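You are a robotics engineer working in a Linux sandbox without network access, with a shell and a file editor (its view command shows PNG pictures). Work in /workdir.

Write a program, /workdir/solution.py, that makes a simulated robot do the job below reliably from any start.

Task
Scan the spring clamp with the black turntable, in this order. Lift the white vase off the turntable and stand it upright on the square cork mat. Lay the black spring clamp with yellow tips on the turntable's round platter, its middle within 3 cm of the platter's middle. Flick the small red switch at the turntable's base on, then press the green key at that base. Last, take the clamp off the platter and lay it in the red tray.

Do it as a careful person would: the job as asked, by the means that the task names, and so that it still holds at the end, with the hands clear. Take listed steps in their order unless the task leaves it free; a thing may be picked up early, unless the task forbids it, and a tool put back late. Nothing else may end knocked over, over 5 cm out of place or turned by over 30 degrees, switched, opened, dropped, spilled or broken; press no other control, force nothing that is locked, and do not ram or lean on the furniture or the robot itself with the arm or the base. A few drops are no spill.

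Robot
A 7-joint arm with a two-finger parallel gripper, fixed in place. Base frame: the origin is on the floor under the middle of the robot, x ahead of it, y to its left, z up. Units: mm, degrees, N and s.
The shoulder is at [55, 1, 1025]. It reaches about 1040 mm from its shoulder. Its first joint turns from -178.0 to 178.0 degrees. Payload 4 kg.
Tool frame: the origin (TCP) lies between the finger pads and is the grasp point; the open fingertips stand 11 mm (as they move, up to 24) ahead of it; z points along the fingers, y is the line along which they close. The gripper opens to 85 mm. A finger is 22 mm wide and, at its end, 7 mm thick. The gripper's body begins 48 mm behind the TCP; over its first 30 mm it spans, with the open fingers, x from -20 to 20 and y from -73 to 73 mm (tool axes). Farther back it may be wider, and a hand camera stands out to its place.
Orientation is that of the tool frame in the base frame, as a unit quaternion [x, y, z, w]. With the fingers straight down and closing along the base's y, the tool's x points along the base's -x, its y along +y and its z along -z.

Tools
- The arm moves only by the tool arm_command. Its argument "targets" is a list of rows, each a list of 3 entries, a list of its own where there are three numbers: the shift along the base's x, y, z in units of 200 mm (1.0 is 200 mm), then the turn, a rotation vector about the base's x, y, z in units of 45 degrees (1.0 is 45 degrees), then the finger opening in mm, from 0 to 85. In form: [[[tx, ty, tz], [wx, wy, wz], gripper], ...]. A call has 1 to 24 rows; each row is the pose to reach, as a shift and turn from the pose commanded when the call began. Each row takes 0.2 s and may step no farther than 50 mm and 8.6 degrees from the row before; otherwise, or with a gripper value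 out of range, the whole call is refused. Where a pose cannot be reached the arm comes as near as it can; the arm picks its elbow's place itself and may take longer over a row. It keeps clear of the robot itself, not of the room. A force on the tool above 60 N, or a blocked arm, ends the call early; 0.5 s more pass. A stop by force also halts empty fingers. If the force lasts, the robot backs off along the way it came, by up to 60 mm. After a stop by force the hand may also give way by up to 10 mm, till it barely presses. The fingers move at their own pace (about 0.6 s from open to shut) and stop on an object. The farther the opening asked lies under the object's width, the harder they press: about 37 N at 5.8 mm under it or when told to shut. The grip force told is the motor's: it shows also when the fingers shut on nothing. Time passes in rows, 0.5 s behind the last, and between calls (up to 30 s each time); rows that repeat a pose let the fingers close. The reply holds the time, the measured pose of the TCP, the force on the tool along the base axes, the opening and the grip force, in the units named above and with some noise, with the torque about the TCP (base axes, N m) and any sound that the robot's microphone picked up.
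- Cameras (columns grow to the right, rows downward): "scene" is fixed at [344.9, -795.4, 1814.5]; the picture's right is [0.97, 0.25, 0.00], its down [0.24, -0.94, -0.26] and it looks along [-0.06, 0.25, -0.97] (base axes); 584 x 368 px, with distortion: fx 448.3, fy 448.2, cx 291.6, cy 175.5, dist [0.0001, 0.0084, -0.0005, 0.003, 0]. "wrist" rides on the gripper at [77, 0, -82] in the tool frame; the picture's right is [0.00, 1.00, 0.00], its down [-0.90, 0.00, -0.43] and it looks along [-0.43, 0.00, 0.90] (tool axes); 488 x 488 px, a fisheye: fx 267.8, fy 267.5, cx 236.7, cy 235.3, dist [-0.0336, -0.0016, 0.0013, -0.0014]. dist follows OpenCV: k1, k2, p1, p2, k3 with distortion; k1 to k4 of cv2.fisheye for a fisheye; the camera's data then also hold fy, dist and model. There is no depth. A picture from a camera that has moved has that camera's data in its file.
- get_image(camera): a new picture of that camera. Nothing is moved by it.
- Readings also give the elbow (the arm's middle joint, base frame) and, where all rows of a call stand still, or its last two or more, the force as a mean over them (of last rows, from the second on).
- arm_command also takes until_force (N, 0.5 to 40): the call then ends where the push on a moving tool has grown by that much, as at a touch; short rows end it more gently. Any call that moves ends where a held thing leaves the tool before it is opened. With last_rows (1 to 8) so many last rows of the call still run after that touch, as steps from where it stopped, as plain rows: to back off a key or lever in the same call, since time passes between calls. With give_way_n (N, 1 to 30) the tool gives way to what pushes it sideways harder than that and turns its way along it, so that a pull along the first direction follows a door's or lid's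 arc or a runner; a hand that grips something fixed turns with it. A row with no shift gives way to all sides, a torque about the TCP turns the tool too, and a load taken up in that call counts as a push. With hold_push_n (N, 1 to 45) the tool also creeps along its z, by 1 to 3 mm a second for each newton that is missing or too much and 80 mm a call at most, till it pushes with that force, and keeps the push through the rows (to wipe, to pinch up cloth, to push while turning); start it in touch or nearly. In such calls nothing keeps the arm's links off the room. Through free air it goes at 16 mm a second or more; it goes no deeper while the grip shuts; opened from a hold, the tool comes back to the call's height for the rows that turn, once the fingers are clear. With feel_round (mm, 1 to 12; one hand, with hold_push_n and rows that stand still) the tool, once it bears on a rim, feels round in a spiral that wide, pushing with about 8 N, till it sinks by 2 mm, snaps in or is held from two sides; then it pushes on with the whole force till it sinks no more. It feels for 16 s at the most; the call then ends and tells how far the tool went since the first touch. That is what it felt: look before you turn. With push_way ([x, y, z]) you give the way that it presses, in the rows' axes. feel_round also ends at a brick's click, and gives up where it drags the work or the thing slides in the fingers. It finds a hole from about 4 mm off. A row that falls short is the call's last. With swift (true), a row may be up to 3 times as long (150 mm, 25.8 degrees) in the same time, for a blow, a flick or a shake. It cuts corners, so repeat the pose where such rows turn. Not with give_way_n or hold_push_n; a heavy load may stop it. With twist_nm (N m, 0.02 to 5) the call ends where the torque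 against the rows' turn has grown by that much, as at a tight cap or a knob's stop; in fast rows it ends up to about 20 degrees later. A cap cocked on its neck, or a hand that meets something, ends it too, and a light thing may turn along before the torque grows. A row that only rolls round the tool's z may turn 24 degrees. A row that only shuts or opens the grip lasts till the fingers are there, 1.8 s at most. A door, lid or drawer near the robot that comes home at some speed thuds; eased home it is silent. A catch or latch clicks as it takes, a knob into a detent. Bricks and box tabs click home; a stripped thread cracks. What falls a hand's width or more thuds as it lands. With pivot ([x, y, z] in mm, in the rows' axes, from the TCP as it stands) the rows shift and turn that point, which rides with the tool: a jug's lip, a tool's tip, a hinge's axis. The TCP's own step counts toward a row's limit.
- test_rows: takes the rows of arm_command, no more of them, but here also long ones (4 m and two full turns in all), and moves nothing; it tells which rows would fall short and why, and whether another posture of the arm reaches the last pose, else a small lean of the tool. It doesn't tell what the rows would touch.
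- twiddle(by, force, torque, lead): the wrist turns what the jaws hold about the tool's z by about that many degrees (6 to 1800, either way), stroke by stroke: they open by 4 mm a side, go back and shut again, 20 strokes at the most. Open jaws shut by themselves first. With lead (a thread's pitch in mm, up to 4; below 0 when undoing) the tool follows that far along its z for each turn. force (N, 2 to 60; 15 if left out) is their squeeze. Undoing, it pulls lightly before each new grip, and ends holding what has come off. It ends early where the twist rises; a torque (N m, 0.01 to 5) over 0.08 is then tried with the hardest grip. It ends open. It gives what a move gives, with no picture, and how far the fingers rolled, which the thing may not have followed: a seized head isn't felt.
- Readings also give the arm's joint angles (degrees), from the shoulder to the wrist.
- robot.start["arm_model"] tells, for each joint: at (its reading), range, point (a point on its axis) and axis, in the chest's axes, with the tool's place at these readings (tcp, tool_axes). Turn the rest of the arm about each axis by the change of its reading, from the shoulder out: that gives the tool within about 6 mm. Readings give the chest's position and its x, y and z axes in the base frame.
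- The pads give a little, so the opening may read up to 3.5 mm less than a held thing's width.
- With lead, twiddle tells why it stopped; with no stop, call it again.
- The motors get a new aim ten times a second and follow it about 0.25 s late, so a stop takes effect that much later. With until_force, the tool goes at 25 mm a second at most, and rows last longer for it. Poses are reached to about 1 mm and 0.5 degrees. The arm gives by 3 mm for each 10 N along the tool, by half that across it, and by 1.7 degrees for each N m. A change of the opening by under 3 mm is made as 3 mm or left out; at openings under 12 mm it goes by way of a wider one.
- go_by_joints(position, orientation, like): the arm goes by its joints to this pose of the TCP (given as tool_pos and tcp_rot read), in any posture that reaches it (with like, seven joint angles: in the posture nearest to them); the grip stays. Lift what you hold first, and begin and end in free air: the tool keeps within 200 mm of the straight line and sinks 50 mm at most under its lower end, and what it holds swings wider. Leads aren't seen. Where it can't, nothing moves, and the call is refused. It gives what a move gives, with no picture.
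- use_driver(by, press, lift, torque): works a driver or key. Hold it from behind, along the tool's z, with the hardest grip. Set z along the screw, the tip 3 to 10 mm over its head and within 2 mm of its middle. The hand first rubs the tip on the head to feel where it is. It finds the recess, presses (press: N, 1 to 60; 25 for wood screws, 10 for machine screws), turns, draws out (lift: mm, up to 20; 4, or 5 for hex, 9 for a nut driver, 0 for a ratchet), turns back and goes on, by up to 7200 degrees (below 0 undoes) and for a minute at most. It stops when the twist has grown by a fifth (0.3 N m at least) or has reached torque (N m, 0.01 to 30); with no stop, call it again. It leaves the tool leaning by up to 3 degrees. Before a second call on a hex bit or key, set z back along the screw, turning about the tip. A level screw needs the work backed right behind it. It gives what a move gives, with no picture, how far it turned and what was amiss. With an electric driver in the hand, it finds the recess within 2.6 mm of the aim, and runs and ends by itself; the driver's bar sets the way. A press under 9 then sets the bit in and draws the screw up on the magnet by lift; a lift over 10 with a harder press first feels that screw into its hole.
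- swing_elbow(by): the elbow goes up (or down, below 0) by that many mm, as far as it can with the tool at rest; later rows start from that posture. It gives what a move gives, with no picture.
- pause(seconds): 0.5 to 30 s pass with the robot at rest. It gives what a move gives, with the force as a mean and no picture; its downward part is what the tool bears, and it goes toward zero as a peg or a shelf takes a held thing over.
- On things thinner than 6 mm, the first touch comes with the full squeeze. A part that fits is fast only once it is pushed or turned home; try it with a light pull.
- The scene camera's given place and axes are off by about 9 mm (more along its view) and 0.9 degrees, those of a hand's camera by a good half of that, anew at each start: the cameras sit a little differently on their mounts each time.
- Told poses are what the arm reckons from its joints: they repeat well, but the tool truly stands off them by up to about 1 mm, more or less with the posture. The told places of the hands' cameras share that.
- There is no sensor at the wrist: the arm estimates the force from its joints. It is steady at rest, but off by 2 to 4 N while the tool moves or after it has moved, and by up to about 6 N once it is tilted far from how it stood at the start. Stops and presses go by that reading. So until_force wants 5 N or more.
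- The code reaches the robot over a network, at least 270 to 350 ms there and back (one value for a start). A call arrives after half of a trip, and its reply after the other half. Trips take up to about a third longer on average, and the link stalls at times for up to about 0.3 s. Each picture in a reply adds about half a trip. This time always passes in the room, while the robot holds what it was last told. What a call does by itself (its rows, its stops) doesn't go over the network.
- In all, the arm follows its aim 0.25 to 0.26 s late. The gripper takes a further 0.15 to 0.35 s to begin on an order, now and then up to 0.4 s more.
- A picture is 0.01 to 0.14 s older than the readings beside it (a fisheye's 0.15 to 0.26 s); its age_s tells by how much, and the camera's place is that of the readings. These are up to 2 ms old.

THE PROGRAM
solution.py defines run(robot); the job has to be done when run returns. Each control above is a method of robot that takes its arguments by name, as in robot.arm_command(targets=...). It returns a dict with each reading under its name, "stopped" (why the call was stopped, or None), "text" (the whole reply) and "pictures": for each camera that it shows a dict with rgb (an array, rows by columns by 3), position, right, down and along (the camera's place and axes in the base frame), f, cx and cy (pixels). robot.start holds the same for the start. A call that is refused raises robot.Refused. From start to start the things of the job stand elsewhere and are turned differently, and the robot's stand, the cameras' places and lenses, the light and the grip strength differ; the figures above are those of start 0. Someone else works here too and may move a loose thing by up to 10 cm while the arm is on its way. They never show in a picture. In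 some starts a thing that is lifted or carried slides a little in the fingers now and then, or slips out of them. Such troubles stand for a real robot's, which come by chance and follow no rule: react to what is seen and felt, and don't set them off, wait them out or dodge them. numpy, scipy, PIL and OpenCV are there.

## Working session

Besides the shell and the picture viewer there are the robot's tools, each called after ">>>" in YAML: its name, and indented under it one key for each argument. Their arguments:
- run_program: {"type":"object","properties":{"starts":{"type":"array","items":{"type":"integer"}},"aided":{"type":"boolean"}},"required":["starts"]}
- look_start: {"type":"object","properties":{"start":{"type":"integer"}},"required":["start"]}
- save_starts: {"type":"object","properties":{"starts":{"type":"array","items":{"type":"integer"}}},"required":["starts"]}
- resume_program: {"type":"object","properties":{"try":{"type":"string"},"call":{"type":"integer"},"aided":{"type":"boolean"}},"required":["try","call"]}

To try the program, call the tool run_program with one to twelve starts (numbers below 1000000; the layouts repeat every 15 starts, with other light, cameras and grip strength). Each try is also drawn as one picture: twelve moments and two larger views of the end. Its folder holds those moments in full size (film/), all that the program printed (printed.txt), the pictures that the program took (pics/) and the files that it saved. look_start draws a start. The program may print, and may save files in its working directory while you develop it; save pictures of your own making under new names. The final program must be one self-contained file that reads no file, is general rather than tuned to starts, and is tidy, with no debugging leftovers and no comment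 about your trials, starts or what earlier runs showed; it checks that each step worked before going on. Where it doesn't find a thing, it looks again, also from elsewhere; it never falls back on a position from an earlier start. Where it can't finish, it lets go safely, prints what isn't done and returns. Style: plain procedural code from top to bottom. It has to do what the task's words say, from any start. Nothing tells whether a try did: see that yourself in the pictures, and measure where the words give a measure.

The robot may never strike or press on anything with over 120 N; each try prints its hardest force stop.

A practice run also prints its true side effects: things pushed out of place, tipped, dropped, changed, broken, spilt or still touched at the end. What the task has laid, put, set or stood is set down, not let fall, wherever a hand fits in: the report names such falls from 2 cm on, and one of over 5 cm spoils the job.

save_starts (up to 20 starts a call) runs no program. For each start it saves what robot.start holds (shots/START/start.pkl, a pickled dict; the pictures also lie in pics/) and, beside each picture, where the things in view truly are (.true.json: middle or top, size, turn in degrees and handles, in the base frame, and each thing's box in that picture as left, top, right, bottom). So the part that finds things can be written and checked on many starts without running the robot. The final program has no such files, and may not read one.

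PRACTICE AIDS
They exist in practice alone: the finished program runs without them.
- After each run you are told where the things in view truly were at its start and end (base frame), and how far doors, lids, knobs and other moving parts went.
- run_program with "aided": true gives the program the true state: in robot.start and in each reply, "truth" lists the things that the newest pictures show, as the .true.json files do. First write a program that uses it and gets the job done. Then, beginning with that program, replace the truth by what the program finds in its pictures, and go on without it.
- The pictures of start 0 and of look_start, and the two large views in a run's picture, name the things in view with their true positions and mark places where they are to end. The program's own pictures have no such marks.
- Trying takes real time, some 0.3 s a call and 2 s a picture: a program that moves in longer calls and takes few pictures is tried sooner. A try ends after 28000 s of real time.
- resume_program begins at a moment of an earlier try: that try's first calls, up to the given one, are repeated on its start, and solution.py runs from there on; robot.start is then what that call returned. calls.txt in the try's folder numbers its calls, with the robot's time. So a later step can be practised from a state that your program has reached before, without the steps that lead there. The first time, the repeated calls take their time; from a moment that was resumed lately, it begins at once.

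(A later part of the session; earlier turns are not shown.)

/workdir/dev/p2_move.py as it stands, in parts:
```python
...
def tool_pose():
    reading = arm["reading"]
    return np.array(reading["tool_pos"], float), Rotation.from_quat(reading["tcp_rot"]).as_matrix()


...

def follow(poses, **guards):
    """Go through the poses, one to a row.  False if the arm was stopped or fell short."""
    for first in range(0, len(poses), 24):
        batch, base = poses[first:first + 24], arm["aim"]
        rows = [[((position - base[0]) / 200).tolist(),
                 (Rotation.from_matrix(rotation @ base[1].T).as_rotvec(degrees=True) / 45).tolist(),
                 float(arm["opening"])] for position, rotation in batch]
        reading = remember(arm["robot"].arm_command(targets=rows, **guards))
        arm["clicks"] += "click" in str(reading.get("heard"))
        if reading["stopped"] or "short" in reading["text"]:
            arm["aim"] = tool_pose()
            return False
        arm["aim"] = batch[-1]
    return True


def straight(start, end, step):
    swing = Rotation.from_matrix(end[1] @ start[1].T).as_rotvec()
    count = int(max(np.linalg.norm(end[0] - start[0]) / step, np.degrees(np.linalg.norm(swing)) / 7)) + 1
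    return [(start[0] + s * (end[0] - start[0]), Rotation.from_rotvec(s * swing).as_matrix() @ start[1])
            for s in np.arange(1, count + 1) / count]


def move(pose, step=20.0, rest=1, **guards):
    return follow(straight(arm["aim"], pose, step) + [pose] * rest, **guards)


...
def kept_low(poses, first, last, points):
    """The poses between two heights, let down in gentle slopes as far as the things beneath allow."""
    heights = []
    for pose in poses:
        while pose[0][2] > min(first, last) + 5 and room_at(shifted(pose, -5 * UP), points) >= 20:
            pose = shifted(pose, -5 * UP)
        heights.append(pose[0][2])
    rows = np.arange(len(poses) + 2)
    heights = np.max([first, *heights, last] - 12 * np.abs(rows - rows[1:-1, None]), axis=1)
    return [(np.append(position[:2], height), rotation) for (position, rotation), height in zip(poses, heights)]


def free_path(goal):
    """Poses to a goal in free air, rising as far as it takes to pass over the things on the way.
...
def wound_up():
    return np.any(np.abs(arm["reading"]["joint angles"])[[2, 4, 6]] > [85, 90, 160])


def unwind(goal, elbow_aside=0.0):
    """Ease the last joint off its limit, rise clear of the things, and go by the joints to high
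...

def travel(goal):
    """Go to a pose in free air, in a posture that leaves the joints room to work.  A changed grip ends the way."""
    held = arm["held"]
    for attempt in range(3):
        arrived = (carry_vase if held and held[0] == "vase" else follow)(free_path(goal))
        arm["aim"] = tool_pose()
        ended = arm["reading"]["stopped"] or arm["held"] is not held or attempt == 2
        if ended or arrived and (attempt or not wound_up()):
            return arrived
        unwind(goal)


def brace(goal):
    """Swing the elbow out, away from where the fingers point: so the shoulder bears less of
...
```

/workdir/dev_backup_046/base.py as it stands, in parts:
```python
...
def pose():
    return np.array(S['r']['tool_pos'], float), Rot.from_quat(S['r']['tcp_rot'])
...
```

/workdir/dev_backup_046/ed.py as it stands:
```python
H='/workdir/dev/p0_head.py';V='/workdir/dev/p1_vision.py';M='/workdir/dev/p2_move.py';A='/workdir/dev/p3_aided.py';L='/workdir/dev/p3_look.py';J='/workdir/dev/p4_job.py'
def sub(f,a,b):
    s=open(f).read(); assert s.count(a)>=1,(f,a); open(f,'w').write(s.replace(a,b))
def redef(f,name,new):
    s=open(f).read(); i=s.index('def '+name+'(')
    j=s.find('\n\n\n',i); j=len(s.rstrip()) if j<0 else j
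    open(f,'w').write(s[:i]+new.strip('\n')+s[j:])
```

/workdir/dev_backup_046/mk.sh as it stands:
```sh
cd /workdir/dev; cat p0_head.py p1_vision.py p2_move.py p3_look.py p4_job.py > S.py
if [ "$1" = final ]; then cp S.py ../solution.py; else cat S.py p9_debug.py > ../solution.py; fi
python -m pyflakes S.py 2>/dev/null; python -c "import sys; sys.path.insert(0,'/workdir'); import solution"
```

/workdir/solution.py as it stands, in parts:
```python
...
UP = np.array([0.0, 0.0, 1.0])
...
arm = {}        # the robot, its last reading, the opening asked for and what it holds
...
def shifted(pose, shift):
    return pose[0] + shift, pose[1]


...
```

View /workdir/runs/048_start39/film.png

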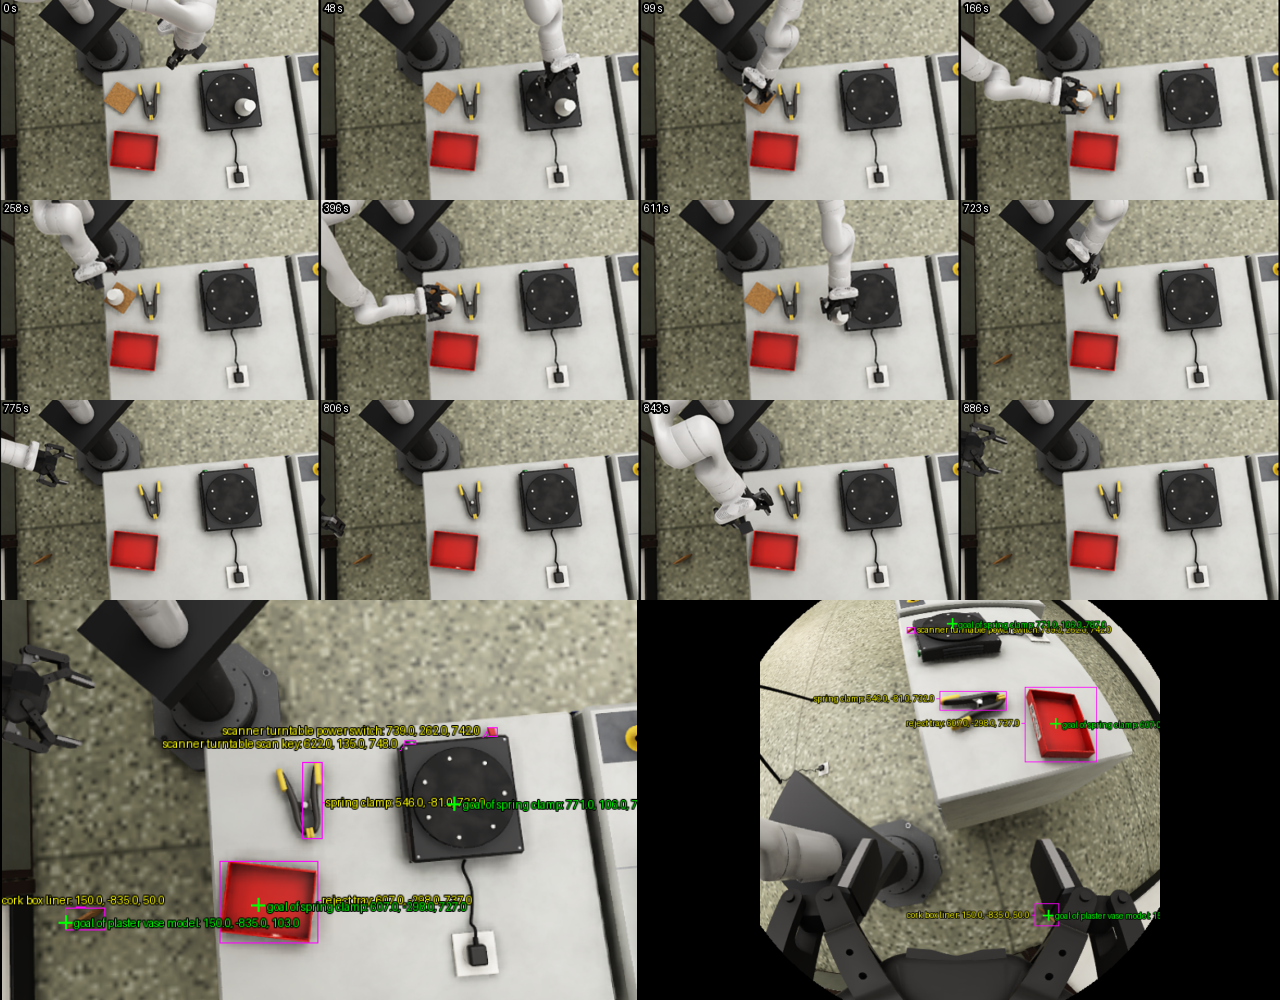

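```bash
cd /workdir && python - <<'E'
import sys; sys.path.insert(0,'dev')
from ed import *
sub(M,'''    return [(np.append(position[:2], height), rotation) for (position, rotation), height in zip(poses, heights)]
''','''    return [shifted(pose, min(height - pose[0][2], 0) * UP) for pose, height in zip(poses, heights)]
''')
s=open(M).read()
i=s.index('def straight('); j=s.index('def move(')
st=s[i:j]; s=s[:i]+s[j:]
s=s.replace('def follow(',st.replace('/ 7)) + 1','/ 8)) + 1')+'def follow(')
s=s.replace('''or fell short."""
''','''or fell short."""
    poses = [pose for start, end in zip([arm["aim"]] + poses, poses) for pose in straight(start, end, 48)]
''')
open(M,'w').write(s)
redef(M,'travel','''
def travel(goal):
    """Go to a pose in free air, in a posture that leaves the joints room to work.  A changed grip ends the way."""
    held = arm["held"]
    with_vase = held and held[0] == "vase"
    for attempt in range(3):
        arrived = (carry_vase if with_vase else follow)(free_path(goal))
        arm["aim"] = tool_pose()
        ended = arm["reading"]["stopped"] or arm["held"] is not held or attempt == 2
        if ended or arrived and (attempt or with_vase or not wound_up()):
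            return arrived
        unwind(goal)
''')
E
sh dev/mk.sh && sed -n 15,48p dev/p2_move.py && cat dev/p8_slip.py >> solution.py && echo '_OPEN = 2; _SLIPS = [0.2, 0.4, 0.55, 0.85, 0.7]' >> solution.py && python -c "import solution"
```

```text
def felt_force():
    return np.array(arm["reading"].get("mean force", arm["reading"]["wrist_force"]), float)


def straight(start, end, step):
    swing = Rotation.from_matrix(end[1] @ start[1].T).as_rotvec()
    count = int(max(np.linalg.norm(end[0] - start[0]) / step, np.degrees(np.linalg.norm(swing)) / 8)) + 1
    return [(start[0] + s * (end[0] - start[0]), Rotation.from_rotvec(s * swing).as_matrix() @ start[1])
            for s in np.arange(1, count + 1) / count]


def follow(poses, **guards):
    """Go through the poses, one to a row.  False if the arm was stopped or fell short."""
    poses = [pose for start, end in zip([arm["aim"]] + poses, poses) for pose in straight(start, end, 48)]
    for first in range(0, len(poses), 24):
        batch, base = poses[first:first + 24], arm["aim"]
        rows = [[((position - base[0]) / 200).tolist(),
                 (Rotation.from_matrix(rotation @ base[1].T).as_rotvec(degrees=True) / 45).tolist(),
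                 float(arm["opening"])] for position, rotation in batch]
        reading = remember(arm["robot"].arm_command(targets=rows, **guards))
        arm["clicks"] += "click" in str(reading.get("heard"))
        if reading["stopped"] or "short" in reading["text"]:
            arm["aim"] = tool_pose()
            return False
        arm["aim"] = batch[-1]
    return True


def move(pose, step=20.0, rest=1, **guards):
    return follow(straight(arm["aim"], pose, step) + [pose] * rest, **guards)


def set_opening(opening):
    arm["opening"] = opening
```

>>> run_program:
  starts: [4,7,2,12]
  aided: true

```text
start 4: the program ran to its end; ended at 662 s after 366 calls; force stops 0; side effects: none; picture: runs/049_start4/film.png
truly, at the start (base frame, mm): plaster vase model middle [599.0, 504.0, 837.0], turned 22.0 degrees; cork box liner middle [505.0, 165.0, 725.0], turned -144.0 degrees; spring clamp middle [588.0, 343.0, 732.0], turned 0.0 degrees; scanner platter top [570.0, 520.0, 787.0], turned -90.0 degrees; scanner turntable power switch middle [437.0, 608.0, 742.0], turned to -0.0 degrees (shut 0.0, open 50.0); scanner turntable scan key middle [444.0, 435.0, 748.0], slid to -0.0 (shut 0.0, open 4.0); reject tray middle [758.0, 160.0, 737.0], turned -145.0 degrees; scanner turntable platter middle [570.0, 520.0, 782.0], turned to 0.0 degrees (shut 0.0, open 360.0); scanner turntable middle [570.0, 520.0, 747.0], turned -90.0 degrees
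truly, at the end (base frame, mm): plaster vase model middle [477.0, 138.0, 780.0], turned 68.0 degrees; cork box liner middle [486.0, 143.0, 725.0], turned -139.0 degrees; spring clamp middle [588.0, 325.0, 732.0], turned -3.0 degrees; scanner platter top [570.0, 520.0, 787.0], turned -87.0 degrees; scanner turntable power switch middle [437.0, 608.0, 742.0], turned to -0.0 degrees (shut 0.0, open 50.0); scanner turntable scan key middle [444.0, 435.0, 748.0], slid to -0.0 (shut 0.0, open 4.0); reject tray middle [760.0, 156.0, 737.0], turned -146.0 degrees
truly, parts that move: scanner turntable power switch turns from 0 (shut) to 50 (open) degrees: -0 at the start, -0 to -0 on the way, -0 at the end; scanner turntable scan key slides from 0 (shut) to 4 (open) mm: -0 at the start, -0 to -0 on the way, -0 at the end; scanner turntable platter turns from 0 (shut) to 360 (open) degrees: 0 at the start, -0.3 to 3.5 on the way, 3.5 at the end; laser welder emergency stop slides from 0 (shut) to 8 (open) mm: 0 at the start, 0 to 0 on the way, 0 at the end
slip at 0.2 then [500.9 167.4 729.7] yaw -136 tilt 0 ERR [-2.1  1.4 -0.3] 0.0 tt 0 mat [503.3 165.8 719.7] yaw 35 tilt 0 ERR [-1.7  0.8 -0.3] 0.6 tt 0
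slip at 0.4 then [500.8 168.4 729.7] yaw 114 tilt 0 ERR [-2.2  1.4 -0.3] 0.0 tt 0 mat [503.2 166.3 719.7] yaw 35 tilt 0 ERR [-1.8  1.3 -0.3] 0.6 tt 0
slip at 0.55 then [499.2 164.2 729.7] yaw 126 tilt 0 ERR [-1.8  1.2 -0.3] 0.0 tt 0 mat [504.5 167.4 719.7] yaw 35 tilt 0 ERR [-1.5  1.4 -0.3] 0.5 tt 0
slip at 0.85 then [506.2 167.  729.7] yaw 108 tilt 0 ERR [-1.8  1.  -0.3] 0.0 tt 0 mat [503.5 167.7 719.7] yaw 36 tilt 0 ERR [-1.5  0.7 -0.3] 0.4 tt 0
slip at 0.7 then [474.8 139.6 729.7] yaw 109 tilt 0 ERR [-2.2  1.6 -0.3] 0.0 tt 0 mat [483.7 144.4 719.7] yaw 41 tilt 0 ERR [-2.3  1.4 -0.3] 0.3 tt 0
Stopped: end of test.  Not done: test.

start 7: the program ran to its end; ended at 641 s after 363 calls; force stops 0; side effects: none; picture: runs/049_start7/film.png
truly, at the start (base frame, mm): plaster vase model middle [574.0, 476.0, 837.0], turned -129.0 degrees; cork box liner middle [445.0, 84.0, 725.0], turned 110.0 degrees; spring clamp middle [463.0, 220.0, 732.0], turned 0.0 degrees; scanner platter top [520.0, 470.0, 787.0], turned -90.0 degrees; scanner turntable power switch middle [387.0, 558.0, 742.0], turned to -0.0 degrees (shut 0.0, open 50.0); scanner turntable scan key middle [394.0, 385.0, 748.0], slid to -0.0 (shut 0.0, open 4.0); reject tray middle [706.0, 210.0, 737.0], turned 24.0 degrees; scanner turntable platter middle [520.0, 470.0, 782.0], turned to 0.0 degrees (shut 0.0, open 360.0); scanner turntable middle [520.0, 470.0, 747.0], turned -90.0 degrees
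truly, at the end (base frame, mm): plaster vase model middle [444.0, 63.0, 780.0], turned 110.0 degrees; cork box liner middle [442.0, 80.0, 725.0], turned 110.0 degrees; spring clamp middle [447.0, 199.0, 732.0], turned -9.0 degrees; scanner platter top [520.0, 470.0, 787.0], turned -90.0 degrees; scanner turntable power switch middle [387.0, 558.0, 742.0], turned to -0.0 degrees (shut 0.0, open 50.0); scanner turntable scan key middle [394.0, 385.0, 748.0], slid to -0.0 (shut 0.0, open 4.0); reject tray middle [709.0, 204.0, 737.0], turned 23.0 degrees
truly, parts that move: scanner turntable power switch turns from 0 (shut) to 50 (open) degrees: -0 at the start, -0 to -0 on the way, -0 at the end; scanner turntable scan key slides from 0 (shut) to 4 (open) mm: -0 at the start, -0 to -0 on the way, -0 at the end; scanner turntable platter turns from 0 (shut) to 360 (open) degrees: 0 at the start, -0.7 to 2 on the way, 0.5 at the end; laser welder emergency stop slides from 0 (shut) to 8 (open) mm: 0 at the start, 0 to 0 on the way, 0 at the end
slip at 0.2 then [445.2  65.2 730.3] yaw -74 tilt 0 ERR [ 2.2 -0.8  0.3] 0.0 tt 0 mat [445.5  82.6 720.3] yaw 20 tilt 0 ERR [ 0.5 -1.4  0.3] 0.2 tt 0
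slip at 0.4 then [442.1  69.2 730.3] yaw -130 tilt 0 ERR [ 2.1 -0.8  0.3] 0.0 tt 0 mat [445.9  84.2 720.3] yaw 20 tilt 0 ERR [0.9 0.2 0.3] 0.3 tt 0
slip at 0.55 then [442.8  68.8 730.3] yaw -148 tilt 0 ERR [ 1.8 -0.2  0.3] 0.0 tt 0 mat [445.9  84.2 720.3] yaw 20 tilt 0 ERR [1.9 3.2 0.3] 0.3 tt 0
slip at 0.85 then [440.1  61.3 730.3] yaw 166 tilt 0 ERR [ 2.1 -0.7  0.3] 0.0 tt 0 mat [445.9  84.2 720.3] yaw 20 tilt 0 ERR [2.9 4.2 0.3] 0.3 tt 0
slip at 0.7 then [446.2  62.4 730.3] yaw -126 tilt 0 ERR [ 2.2 -0.6  0.3] 0.0 tt 0 mat [443.9  80.3 720.3] yaw 20 tilt 0 ERR [1.9 0.3 0.3] 0.2 tt 0
Stopped: end of test.  Not done: test.

start 2: the program ran to its end; ended at 529 s after 311 calls; force stops 0; side effects: none; picture: runs/049_start2/film.png
truly, at the start (base frame, mm): plaster vase model middle [815.0, 44.0, 837.0], turned -82.0 degrees; cork box liner middle [448.0, -206.0, 725.0], turned -70.0 degrees; spring clamp middle [647.0, -91.0, 732.0], turned -45.0 degrees; scanner platter top [771.0, 36.0, 787.0], turned -135.0 degrees; scanner turntable power switch middle [739.0, 192.0, 742.0], turned to -0.0 degrees (shut 0.0, open 50.0); scanner turntable scan key middle [622.0, 64.0, 748.0], slid to -0.0 (shut 0.0, open 4.0); reject tray middle [684.0, -299.0, 737.0], turned 126.0 degrees
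truly, at the end (base frame, mm): plaster vase model middle [441.0, -211.0, 780.0], turned -132.0 degrees; cork box liner middle [446.0, -207.0, 725.0], turned -71.0 degrees; spring clamp middle [579.0, -130.0, 732.0], turned -78.0 degrees; scanner platter top [771.0, 36.0, 787.0], turned -139.0 degrees; scanner turntable power switch middle [739.0, 192.0, 742.0], turned to -0.0 degrees (shut 0.0, open 50.0); scanner turntable scan key middle [622.0, 64.0, 748.0], slid to -0.0 (shut 0.0, open 4.0); reject tray middle [684.0, -299.0, 737.0], turned 126.0 degrees
truly, parts that move: scanner turntable power switch turns from 0 (shut) to 50 (open) degrees: -0 at the start, -0 to -0 on the way, -0 at the end; scanner turntable scan key slides from 0 (shut) to 4 (open) mm: -0 at the start, -0 to -0 on the way, -0 at the end; scanner turntable platter turns from 0 (shut) to 360 (open) degrees: 0 at the start, -4.3 to 0 on the way, -4.3 at the end; laser welder emergency stop slides from 0 (shut) to 8 (open) mm: 0 at the start, 0 to 0 on the way, 0 at the end
slip at 0.2 then [ 448.9 -203.9  730. ] yaw -49 tilt 0 ERR [0.9 0.1 0. ] 0.0 tt 0 mat [ 448.5 -205.8  720. ] yaw 20 tilt 0 ERR [0.5 0.2 0. ] 0.2 tt 0
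slip at 0.4 then [ 446.9 -205.6  730. ] yaw -56 tilt 0 ERR [0.9 0.4 0. ] 0.0 tt 0 mat [ 448.4 -205.6  720. ] yaw 20 tilt 0 ERR [0.4 0.4 0. ] 0.2 tt 0
slip at 0.55 then [ 451.4 -204.6  730. ] yaw -90 tilt 0 ERR [ 0.4 -0.6  0. ] 0.0 tt 0 mat [ 448.5 -205.8  720. ] yaw 20 tilt 0 ERR [0.5 0.2 0. ] 0.1 tt 0
slip at 0.85 then [ 442.3 -209.4  730. ] yaw -115 tilt 0 ERR [0.3 0.6 0. ] 0.0 tt 0 mat [ 446.3 -206.8  720. ] yaw 19 tilt 0 ERR [0.3 0.2 0. ] 0.3 tt 0
slip at 0.7 then [ 442.2 -210.9  730. ] yaw -113 tilt 0 ERR [1.2 0.1 0. ] 0.0 tt 0 mat [ 446.5 -206.8  720. ] yaw 19 tilt 0 ERR [0.5 0.2 0. ] 0.3 tt 0
Stopped: end of test.  Not done: test.

start 12: the program ran to its end; ended at 713 s after 393 calls; force stops 0; side effects: none; picture: runs/049_start12/film.png
truly, at the start (base frame, mm): plaster vase model middle [828.0, 2.0, 837.0], turned -132.0 degrees; cork box liner middle [523.0, -258.0, 725.0], turned -22.0 degrees; spring clamp middle [626.0, -192.0, 732.0], turned -45.0 degrees; scanner platter top [771.0, -35.0, 787.0], turned -135.0 degrees; scanner turntable power switch middle [739.0, 121.0, 742.0], turned to -0.0 degrees (shut 0.0, open 50.0); scanner turntable scan key middle [622.0, -6.0, 748.0], slid to -0.0 (shut 0.0, open 4.0); reject tray middle [743.0, -318.0, 737.0], turned -135.0 degrees; scanner turntable platter middle [771.0, -35.0, 782.0], turned to 0.0 degrees (shut 0.0, open 360.0)
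truly, at the end (base frame, mm): plaster vase model middle [510.0, -265.0, 780.0], turned 76.0 degrees; cork box liner middle [522.0, -256.0, 725.0], turned -22.0 degrees; spring clamp middle [626.0, -193.0, 735.0], turned -45.0 degrees; scanner platter top [771.0, -35.0, 787.0], turned -138.0 degrees; scanner turntable power switch middle [739.0, 121.0, 742.0], turned to -0.0 degrees (shut 0.0, open 50.0); scanner turntable scan key middle [622.0, -6.0, 748.0], slid to -0.0 (shut 0.0, open 4.0); reject tray middle [744.0, -320.0, 737.0], turned -134.0 degrees
truly, parts that move: scanner turntable power switch turns from 0 (shut) to 50 (open) degrees: -0 at the start, -0 to -0 on the way, -0 at the end; scanner turntable scan key slides from 0 (shut) to 4 (open) mm: -0 at the start, -0 to -0 on the way, -0 at the end; scanner turntable platter turns from 0 (shut) to 360 (open) degrees: 0 at the start, -17.6 to 0 on the way, -2.8 at the end; laser welder emergency stop slides from 0 (shut) to 8 (open) mm: 0 at the start, 0 to 0 on the way, 0 at the end
slip at 0.2 then [ 510.1 -263.1  730.2] yaw 14 tilt 0 ERR [1.1 0.9 0.2] 0.0 tt 0 mat [ 525.5 -256.5  720.2] yaw 67 tilt 0 ERR [2.5 1.5 0.2] 1.0 tt 0
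slip at 0.4 then [ 515.5 -261.8  730.2] yaw 83 tilt 0 ERR [1.5 0.2 0.2] 0.0 tt 0 mat [ 525.5 -256.5  720.2] yaw 67 tilt 0 ERR [3.5 0.5 0.2] 1.0 tt 0
slip at 0.55 then [ 513.4 -258.9  730.2] yaw 85 tilt 0 ERR [1.4 1.1 0.2] 0.0 tt 0 mat [ 524.8 -255.9  720.2] yaw 67 tilt 0 ERR [2.8 1.1 0.2] 1.1 tt 0
slip at 0.85 then [ 511.3 -261.6  730.2] yaw 32 tilt 0 ERR [1.3 0.4 0.2] 0.0 tt 0 mat [ 524.8 -255.9  720.2] yaw 67 tilt 0 ERR [1.8 0.1 0.2] 1.1 tt 0
slip at 0.7 then [ 511.3 -264.5  730.2] yaw -27 tilt 0 ERR [1.3 0.5 0.2] 0.0 tt 0 mat [ 524.8 -255.9  720.2] yaw 67 tilt 0 ERR [2.8 0.1 0.2] 1.1 tt 0
Stopped: end of test.  Not done: test.
```

```bash
cd /workdir && cp runs/031_start117/solution.py solution.py; for r in runs/049_*; do echo == $r; grep -E "SLIPTEST|SLIDE|LETDOWN|lower_until|update_grip True|thud|FAILED w|locate vase.*tt [1-9]|REFUSED|left the|POSTURE|SHORT" $r/log.txt | sed 's/  */ /g' | cut -c1-150; done
```

```text
== runs/049_start12
 62.1 SLIPTEST 0.2 [766. -78. 848.] 61.9
 63.9 catch_vase SLIDE w 61.9 f 25.4 [766. -78. 848.] [772.3 -82.7 786.9] yaw 49 tilt 2 ERR [ 2. 0.7 -0.1] 0.0 tt 0
 77.7 catch_vase SLIDE w 59.7 f 23.9 [ 617. -209. 822.] [ 620.9 -213.9 754.6] yaw 27 tilt 1 ERR [ 2.8 0.5 -0.5] 0.0 tt 2
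 93.0 lower_until_touch vase height -0.4 lean 0 force [-1. 1.1 -0.1]
 145.1 lower_until_touch vase height 4.6 lean 0 force [ 4.3 -1.8 0.4]
 176.8 SLIPTEST 0.4 [ 700. -145. 835.] 0.0
 185.7 let_down LETDOWN vase
 185.7 catch_vase SLIDE w 84.7 f 0.1 [666. -94. 901.] [ 701.5 -147.6 720.2] yaw -10 tilt 0 ERR [-123.5 -155.6 -66.8] 0.0 tt 0
 198.6 locate vase [ 760.4 -362.7 763.8] yaw -119 tilt 102 ERR [2.1 1. 0.2] 0.0 tt 101
 237.4 lower_until_touch vase height -0.9 lean 0 force [ 6. -4. -1.9]
 275.2 lower_until_touch vase height 22.0 lean 0 force [ 2.3 -3.1 0.8]
 280.4 let_down LETDOWN vase
 280.4 pick vase FAILED w 85.1 f 0.1
 326.4 lower_until_touch vase height 0.0 lean 0 force [ 4.2 -2.5 1.1]
 361.1 SLIPTEST 0.55 [ 652. -186. 800.] 0.0
 369.9 let_down LETDOWN vase
 369.9 catch_vase SLIDE w 85.1 f 0.1 [ 626. -130. 865.] [ 654.1 -189.2 720.2] yaw 43 tilt 0 ERR [-174.9 -193.2 -66.8] 0.0 tt 0
 372.5 locate vase [618.3 -97.5 760.8] yaw -48 tilt 102 ERR [ 2.7 -0.1 1.2] 0.0 tt 101
 408.6 lower_until_touch vase height 0.0 lean 102 force [-1.3 1.6 1.4]
 416.4 locate vase [ 499.8 -325.6 770.8] yaw -100 tilt 102 ERR [1.9 0.6 1.2] 0.0 tt 101
 451.4 lower_until_touch vase height 0.6 lean 0 force [ 5.2 -2. -2.8]
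 505.6 lower_until_touch vase height 3.9 lean 0 force [ 2. -3.4 1.8]
 533.1 lower_until_touch vase height 18.9 lean 1 force [-0.4 -0.5 1.6]
 537.9 let_down LETDOWN vase
 537.9 pick vase FAILED w 85.1 f 0.0
 575.1 SLIPTEST 0.85 [ 524. -255. 794.] 60.8
 577.0 catch_vase SLIDE w 60.8 f 24.6 [ 524. -255. 794.] [ 524.7 -259.7 730.2] yaw 35 tilt 2 ERR [ 2.2 -0.5 0.1] 0.0 tt 0
 594.3 lower_until_touch vase height 3.6 lean 0 force [-0.3 1.3 3.4]
 647.6 lower_until_touch vase height 0.5 lean 0 force [ 2. -4.1 1.9]
 686.6 SLIPTEST 0.7 [ 576. -232. 803.] 56.2
 688.4 catch_vase SLIDE w 56.2 f 23.9 [ 576. -232. 803.] [ 583.3 -246.6 740.3] yaw -21 tilt 8 ERR [ 1.6 2.1 -0.2] 0.0 tt 8
 702.5 lower_until_touch vase height -0.0 lean 0 force [-2. 3. 2.9]
== runs/049_start2
 61.6 SLIPTEST 0.2 [723. -58. 845.] 61.5
 63.4 catch_vase SLIDE w 61.5 f 25.5 [723. -58. 845.] [734.4 -67.8 787.1] yaw -12 tilt 2 ERR [ 0.7 -0.9 0.1] 0.0 tt 0
 86.4 lower_until_touch vase height 0.3 lean 0 force [-0.8 0.3 -2.2]
 138.6 lower_until_touch vase height 0.0 lean 0 force [-1.7 1. 0. ]
 170.9 SLIPTEST 0.4 [ 655. -117. 808.] 49.2
 172.7 catch_vase SLIDE w 49.2 f 25.5 [ 655. -117. 808.] [ 653.5 -111.8 720.8] yaw -42 tilt 1 ERR [0.6 0.7 0.8] 0.0 tt 0
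 192.5 lower_until_touch vase height 1.0 lean 0 force [-1. 0.2 0.3]
 246.0 lower_until_touch vase height 0.3 lean 0 force [-1.2 1. 0.7]
 281.9 SLIPTEST 0.55 [ 603. -148. 805.] 61.5
 283.7 catch_vase SLIDE w 61.5 f 25.6 [ 603. -148. 805.] [ 598.8 -159.8 740.8] yaw -29 tilt 11 ERR [-1.1 -0.4 -0.1] 0.0 tt 10
 300.7 lower_until_touch vase height 0.3 lean 0 force [ 0. -0.1 -0.3]
 355.1 lower_until_touch vase height 0.1 lean 0 force [-1.3 1.3 0.8]
 397.9 SLIPTEST 0.85 [ 466. -203. 797.] 58.0
 399.7 catch_vase SLIDE w 58.0 f 25.6 [ 466. -203. 797.] [ 465.4 -218.4 729.7] yaw -85 tilt 2 ERR [-0.8 -0.6 -0.3] 0.0 tt 0
 411.8 lower_until_touch vase height 0.2 lean 0 force [-0.6 2.8 -0.1]
 464.1 lower_until_touch vase height 0.4 lean 0 force [-1.2 1. 2.1]
 503.2 SLIPTEST 0.7 [ 520. -188. 800.] 63.2
 505.0 catch_vase SLIDE w 63.2 f 25.4 [ 520. -188. 800.] [ 521.6 -190. 739.6] yaw -98 tilt 6 ERR [-1.3 -0.8 -0.7] 0.0 tt 7
 519.4 lower_until_touch vase height 0.1 lean 0 force [ 0.1 -0.1 -0.9]
== runs/049_start4
 64.1 SLIPTEST 0.2 [589. 396. 843.] 55.7
 65.9 catch_vase SLIDE w 55.7 f 33.4 [589. 396. 843.] [602. 472. 802.] yaw 12 tilt 43 ERR [-0.4 13.2 1.4] 0.0 tt 1
 81.5 update_grip True [503.2 165.8 756.7] yaw -35 tilt 0 ERR [ 7.5 6.9 -9.3] 0.0 tt 43 q[0.77 0.8 ] w 55.7
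 102.8 lower_until_touch vase height -27.3 lean 0 force [-0.8 7.6 -3.9]
 112.1 locate vase [519.9 200.4 770.3] yaw 60 tilt 102 ERR [-2.3 1.9 0.7] 0.0 tt 101
 147.7 lower_until_touch vase height 1.4 lean 0 force [ 1.3 -0.4 -2.4]
 149.9 SHORT oached as far as the arm can: row 5 (row 5: joint 6 at its end (1 is at the shoulder); short by 12.0 mm and 0.0 degrees) [ 35. 77. 19. 28
 196.7 lower_until_touch vase height -0.4 lean 0 force [-1.2 4.2 0.3]
 226.9 SLIPTEST 0.4 [576. 332. 801.] 0.0
 235.8 let_down LETDOWN vase
 235.8 catch_vase SLIDE w 85.2 f 0.0 [561. 271. 866.] [577.7 335. 719.7] yaw -85 tilt 0 ERR [ -22.3 -170. -67.3] 0.0 tt 0
 249.0 locate vase [728.9 248.1 760.3] yaw -126 tilt 102 ERR [-2.1 1.5 0.7] 0.0 tt 101
 285.0 lower_until_touch vase height 1.4 lean 102 force [-1.4 -0.7 -0.3]
 293.3 locate vase [496.6 103.1 770.3] yaw -86 tilt 102 ERR [-2.4 1.9 0.7] 0.0 tt 101
 329.8 lower_until_touch vase height 1.0 lean 0 force [-1.5 2.9 -0.6]
 381.0 lower_until_touch vase height -0.2 lean 0 force [-2.3 5.2 -0.7]
 414.8 SLIPTEST 0.55 [558. 270. 803.] 64.3
 416.7 catch_vase SLIDE w 64.3 f 33.4 [558. 270. 803.] [564.5 274.7 748.5] yaw 160 tilt 11 ERR [-1.4 1.9 1.7] 0.0 tt 8
 432.3 lower_until_touch vase height 3.2 lean 0 force [-0.1 2.9 0.2]
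 483.1 lower_until_touch vase height -0.4 lean 0 force [-0.7 2.6 0.5]
 522.4 SLIPTEST 0.85 [503. 164. 796.] 61.7
 524.3 catch_vase SLIDE w 61.7 f 33.6 [503. 164. 796.] [501. 170.4 734.1] yaw 112 tilt 2 ERR [-3. 1.5 1. ] 0.0 tt 0
 535.4 lower_until_touch vase height 1.7 lean 0 force [-0.9 3.4 -2.5]
 583.8 lower_until_touch vase height -0.7 lean 0 force [-1.1 2.6 -0.9]
 619.9 SLIPTEST 0.7 [535. 217. 802.] 51.1
 621.9 catch_vase SLIDE w 51.1 f 33.6 [535. 217. 802.] [540.7 215.5 722.6] yaw 99 tilt 7 ERR [1.6 2.9 2.2] 0.0 tt 0
 651.8 lower_until_touch vase height 4.2 lean 0 force [-1. 3.3 0.2]
== runs/049_start7
 64.8 SLIPTEST 0.2 [567. 337. 833.] 0.0
 73.2 let_down LETDOWN vase
 73.2 catch_vase SLIDE w 85.1 f 0.0 [506. 355. 898.] [571.3 336.7 720.3] yaw -29 tilt 0 ERR [ -2.7 -139.3 -66.7] 0.0 tt 0
 76.0 locate vase [621.3 303.6 760.9] yaw 180 tilt 102 ERR [ 1.2 -0.8 1.3] 0.0 tt 101
 113.1 lower_until_touch vase height -0.8 lean 102 force [-0.2 -2.2 -2.4]
 119.8 locate vase [437.5 133.5 770.9] yaw 106 tilt 102 ERR [ 0.6 -0.6 1.3] 0.0 tt 101
 154.9 lower_until_touch vase height 1.9 lean 0 force [ 2. -2.8 2.5]
 207.7 lower_until_touch vase height 0.9 lean 0 force [ 2. -2.6 1.2]
 240.7 SLIPTEST 0.4 [544. 244. 796.] 56.8
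 242.5 catch_vase SLIDE w 56.8 f 41.4 [544. 243. 796.] [550.1 240.7 722. ] yaw -77 tilt 2 ERR [ 1.6 -1.3 2. ] 0.0 tt 0
 261.4 lower_until_touch vase height 1.7 lean 0 force [ 1.6 -2.1 2.6]
 313.9 lower_until_touch vase height 0.5 lean 0 force [ 2.3 -1.2 0. ]
 349.8 SLIPTEST 0.55 [523. 191. 807.] 61.9
 351.6 catch_vase SLIDE w 61.9 f 41.0 [523. 191. 807.] [522.6 185.6 743.1] yaw -103 tilt 9 ERR [1.7 0.5 1.5] 0.0 tt 10
 368.7 lower_until_touch vase height 1.4 lean 0 force [ 1.8 -2.4 1.6]
 422.4 lower_until_touch vase height 0.6 lean 0 force [-1.2 -0.9 -2.8]
 464.1 SLIPTEST 0.85 [462. 93. 796.] 59.7
 465.9 catch_vase SLIDE w 59.7 f 41.7 [462. 93. 796.] [466.5 104.9 733. ] yaw 176 tilt 8 ERR [3.4 4. 2.5] 0.0 tt 0
 477.4 lower_until_touch vase height 4.2 lean 0 force [ 1.6 -1.6 2.5]
 498.6 POSTURE go_by_joints [-33. 20. -0. 100. -39. 85. 129.]
 539.8 lower_until_touch vase height 0.4 lean 0 force [-0.4 0.3 -0.5]
 578.2 SLIPTEST 0.7 [494. 139. 801.] 0.0
 587.0 let_down LETDOWN vase
 587.0 catch_vase SLIDE w 84.7 f 0.0 [446. 179. 866.] [497.5 135.3 720.3] yaw 131 tilt 0 ERR [ -78.5 -341.7 -66.7] 0.0 tt 0
 589.9 locate vase [577.6 114.4 760.9] yaw 147 tilt 102 ERR [ 0.6 -1.3 1.3] 0.0 tt 101
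 627.5 lower_until_touch vase height 0.9 lean 0 force [ 3.1 -1.5 1.3]
```

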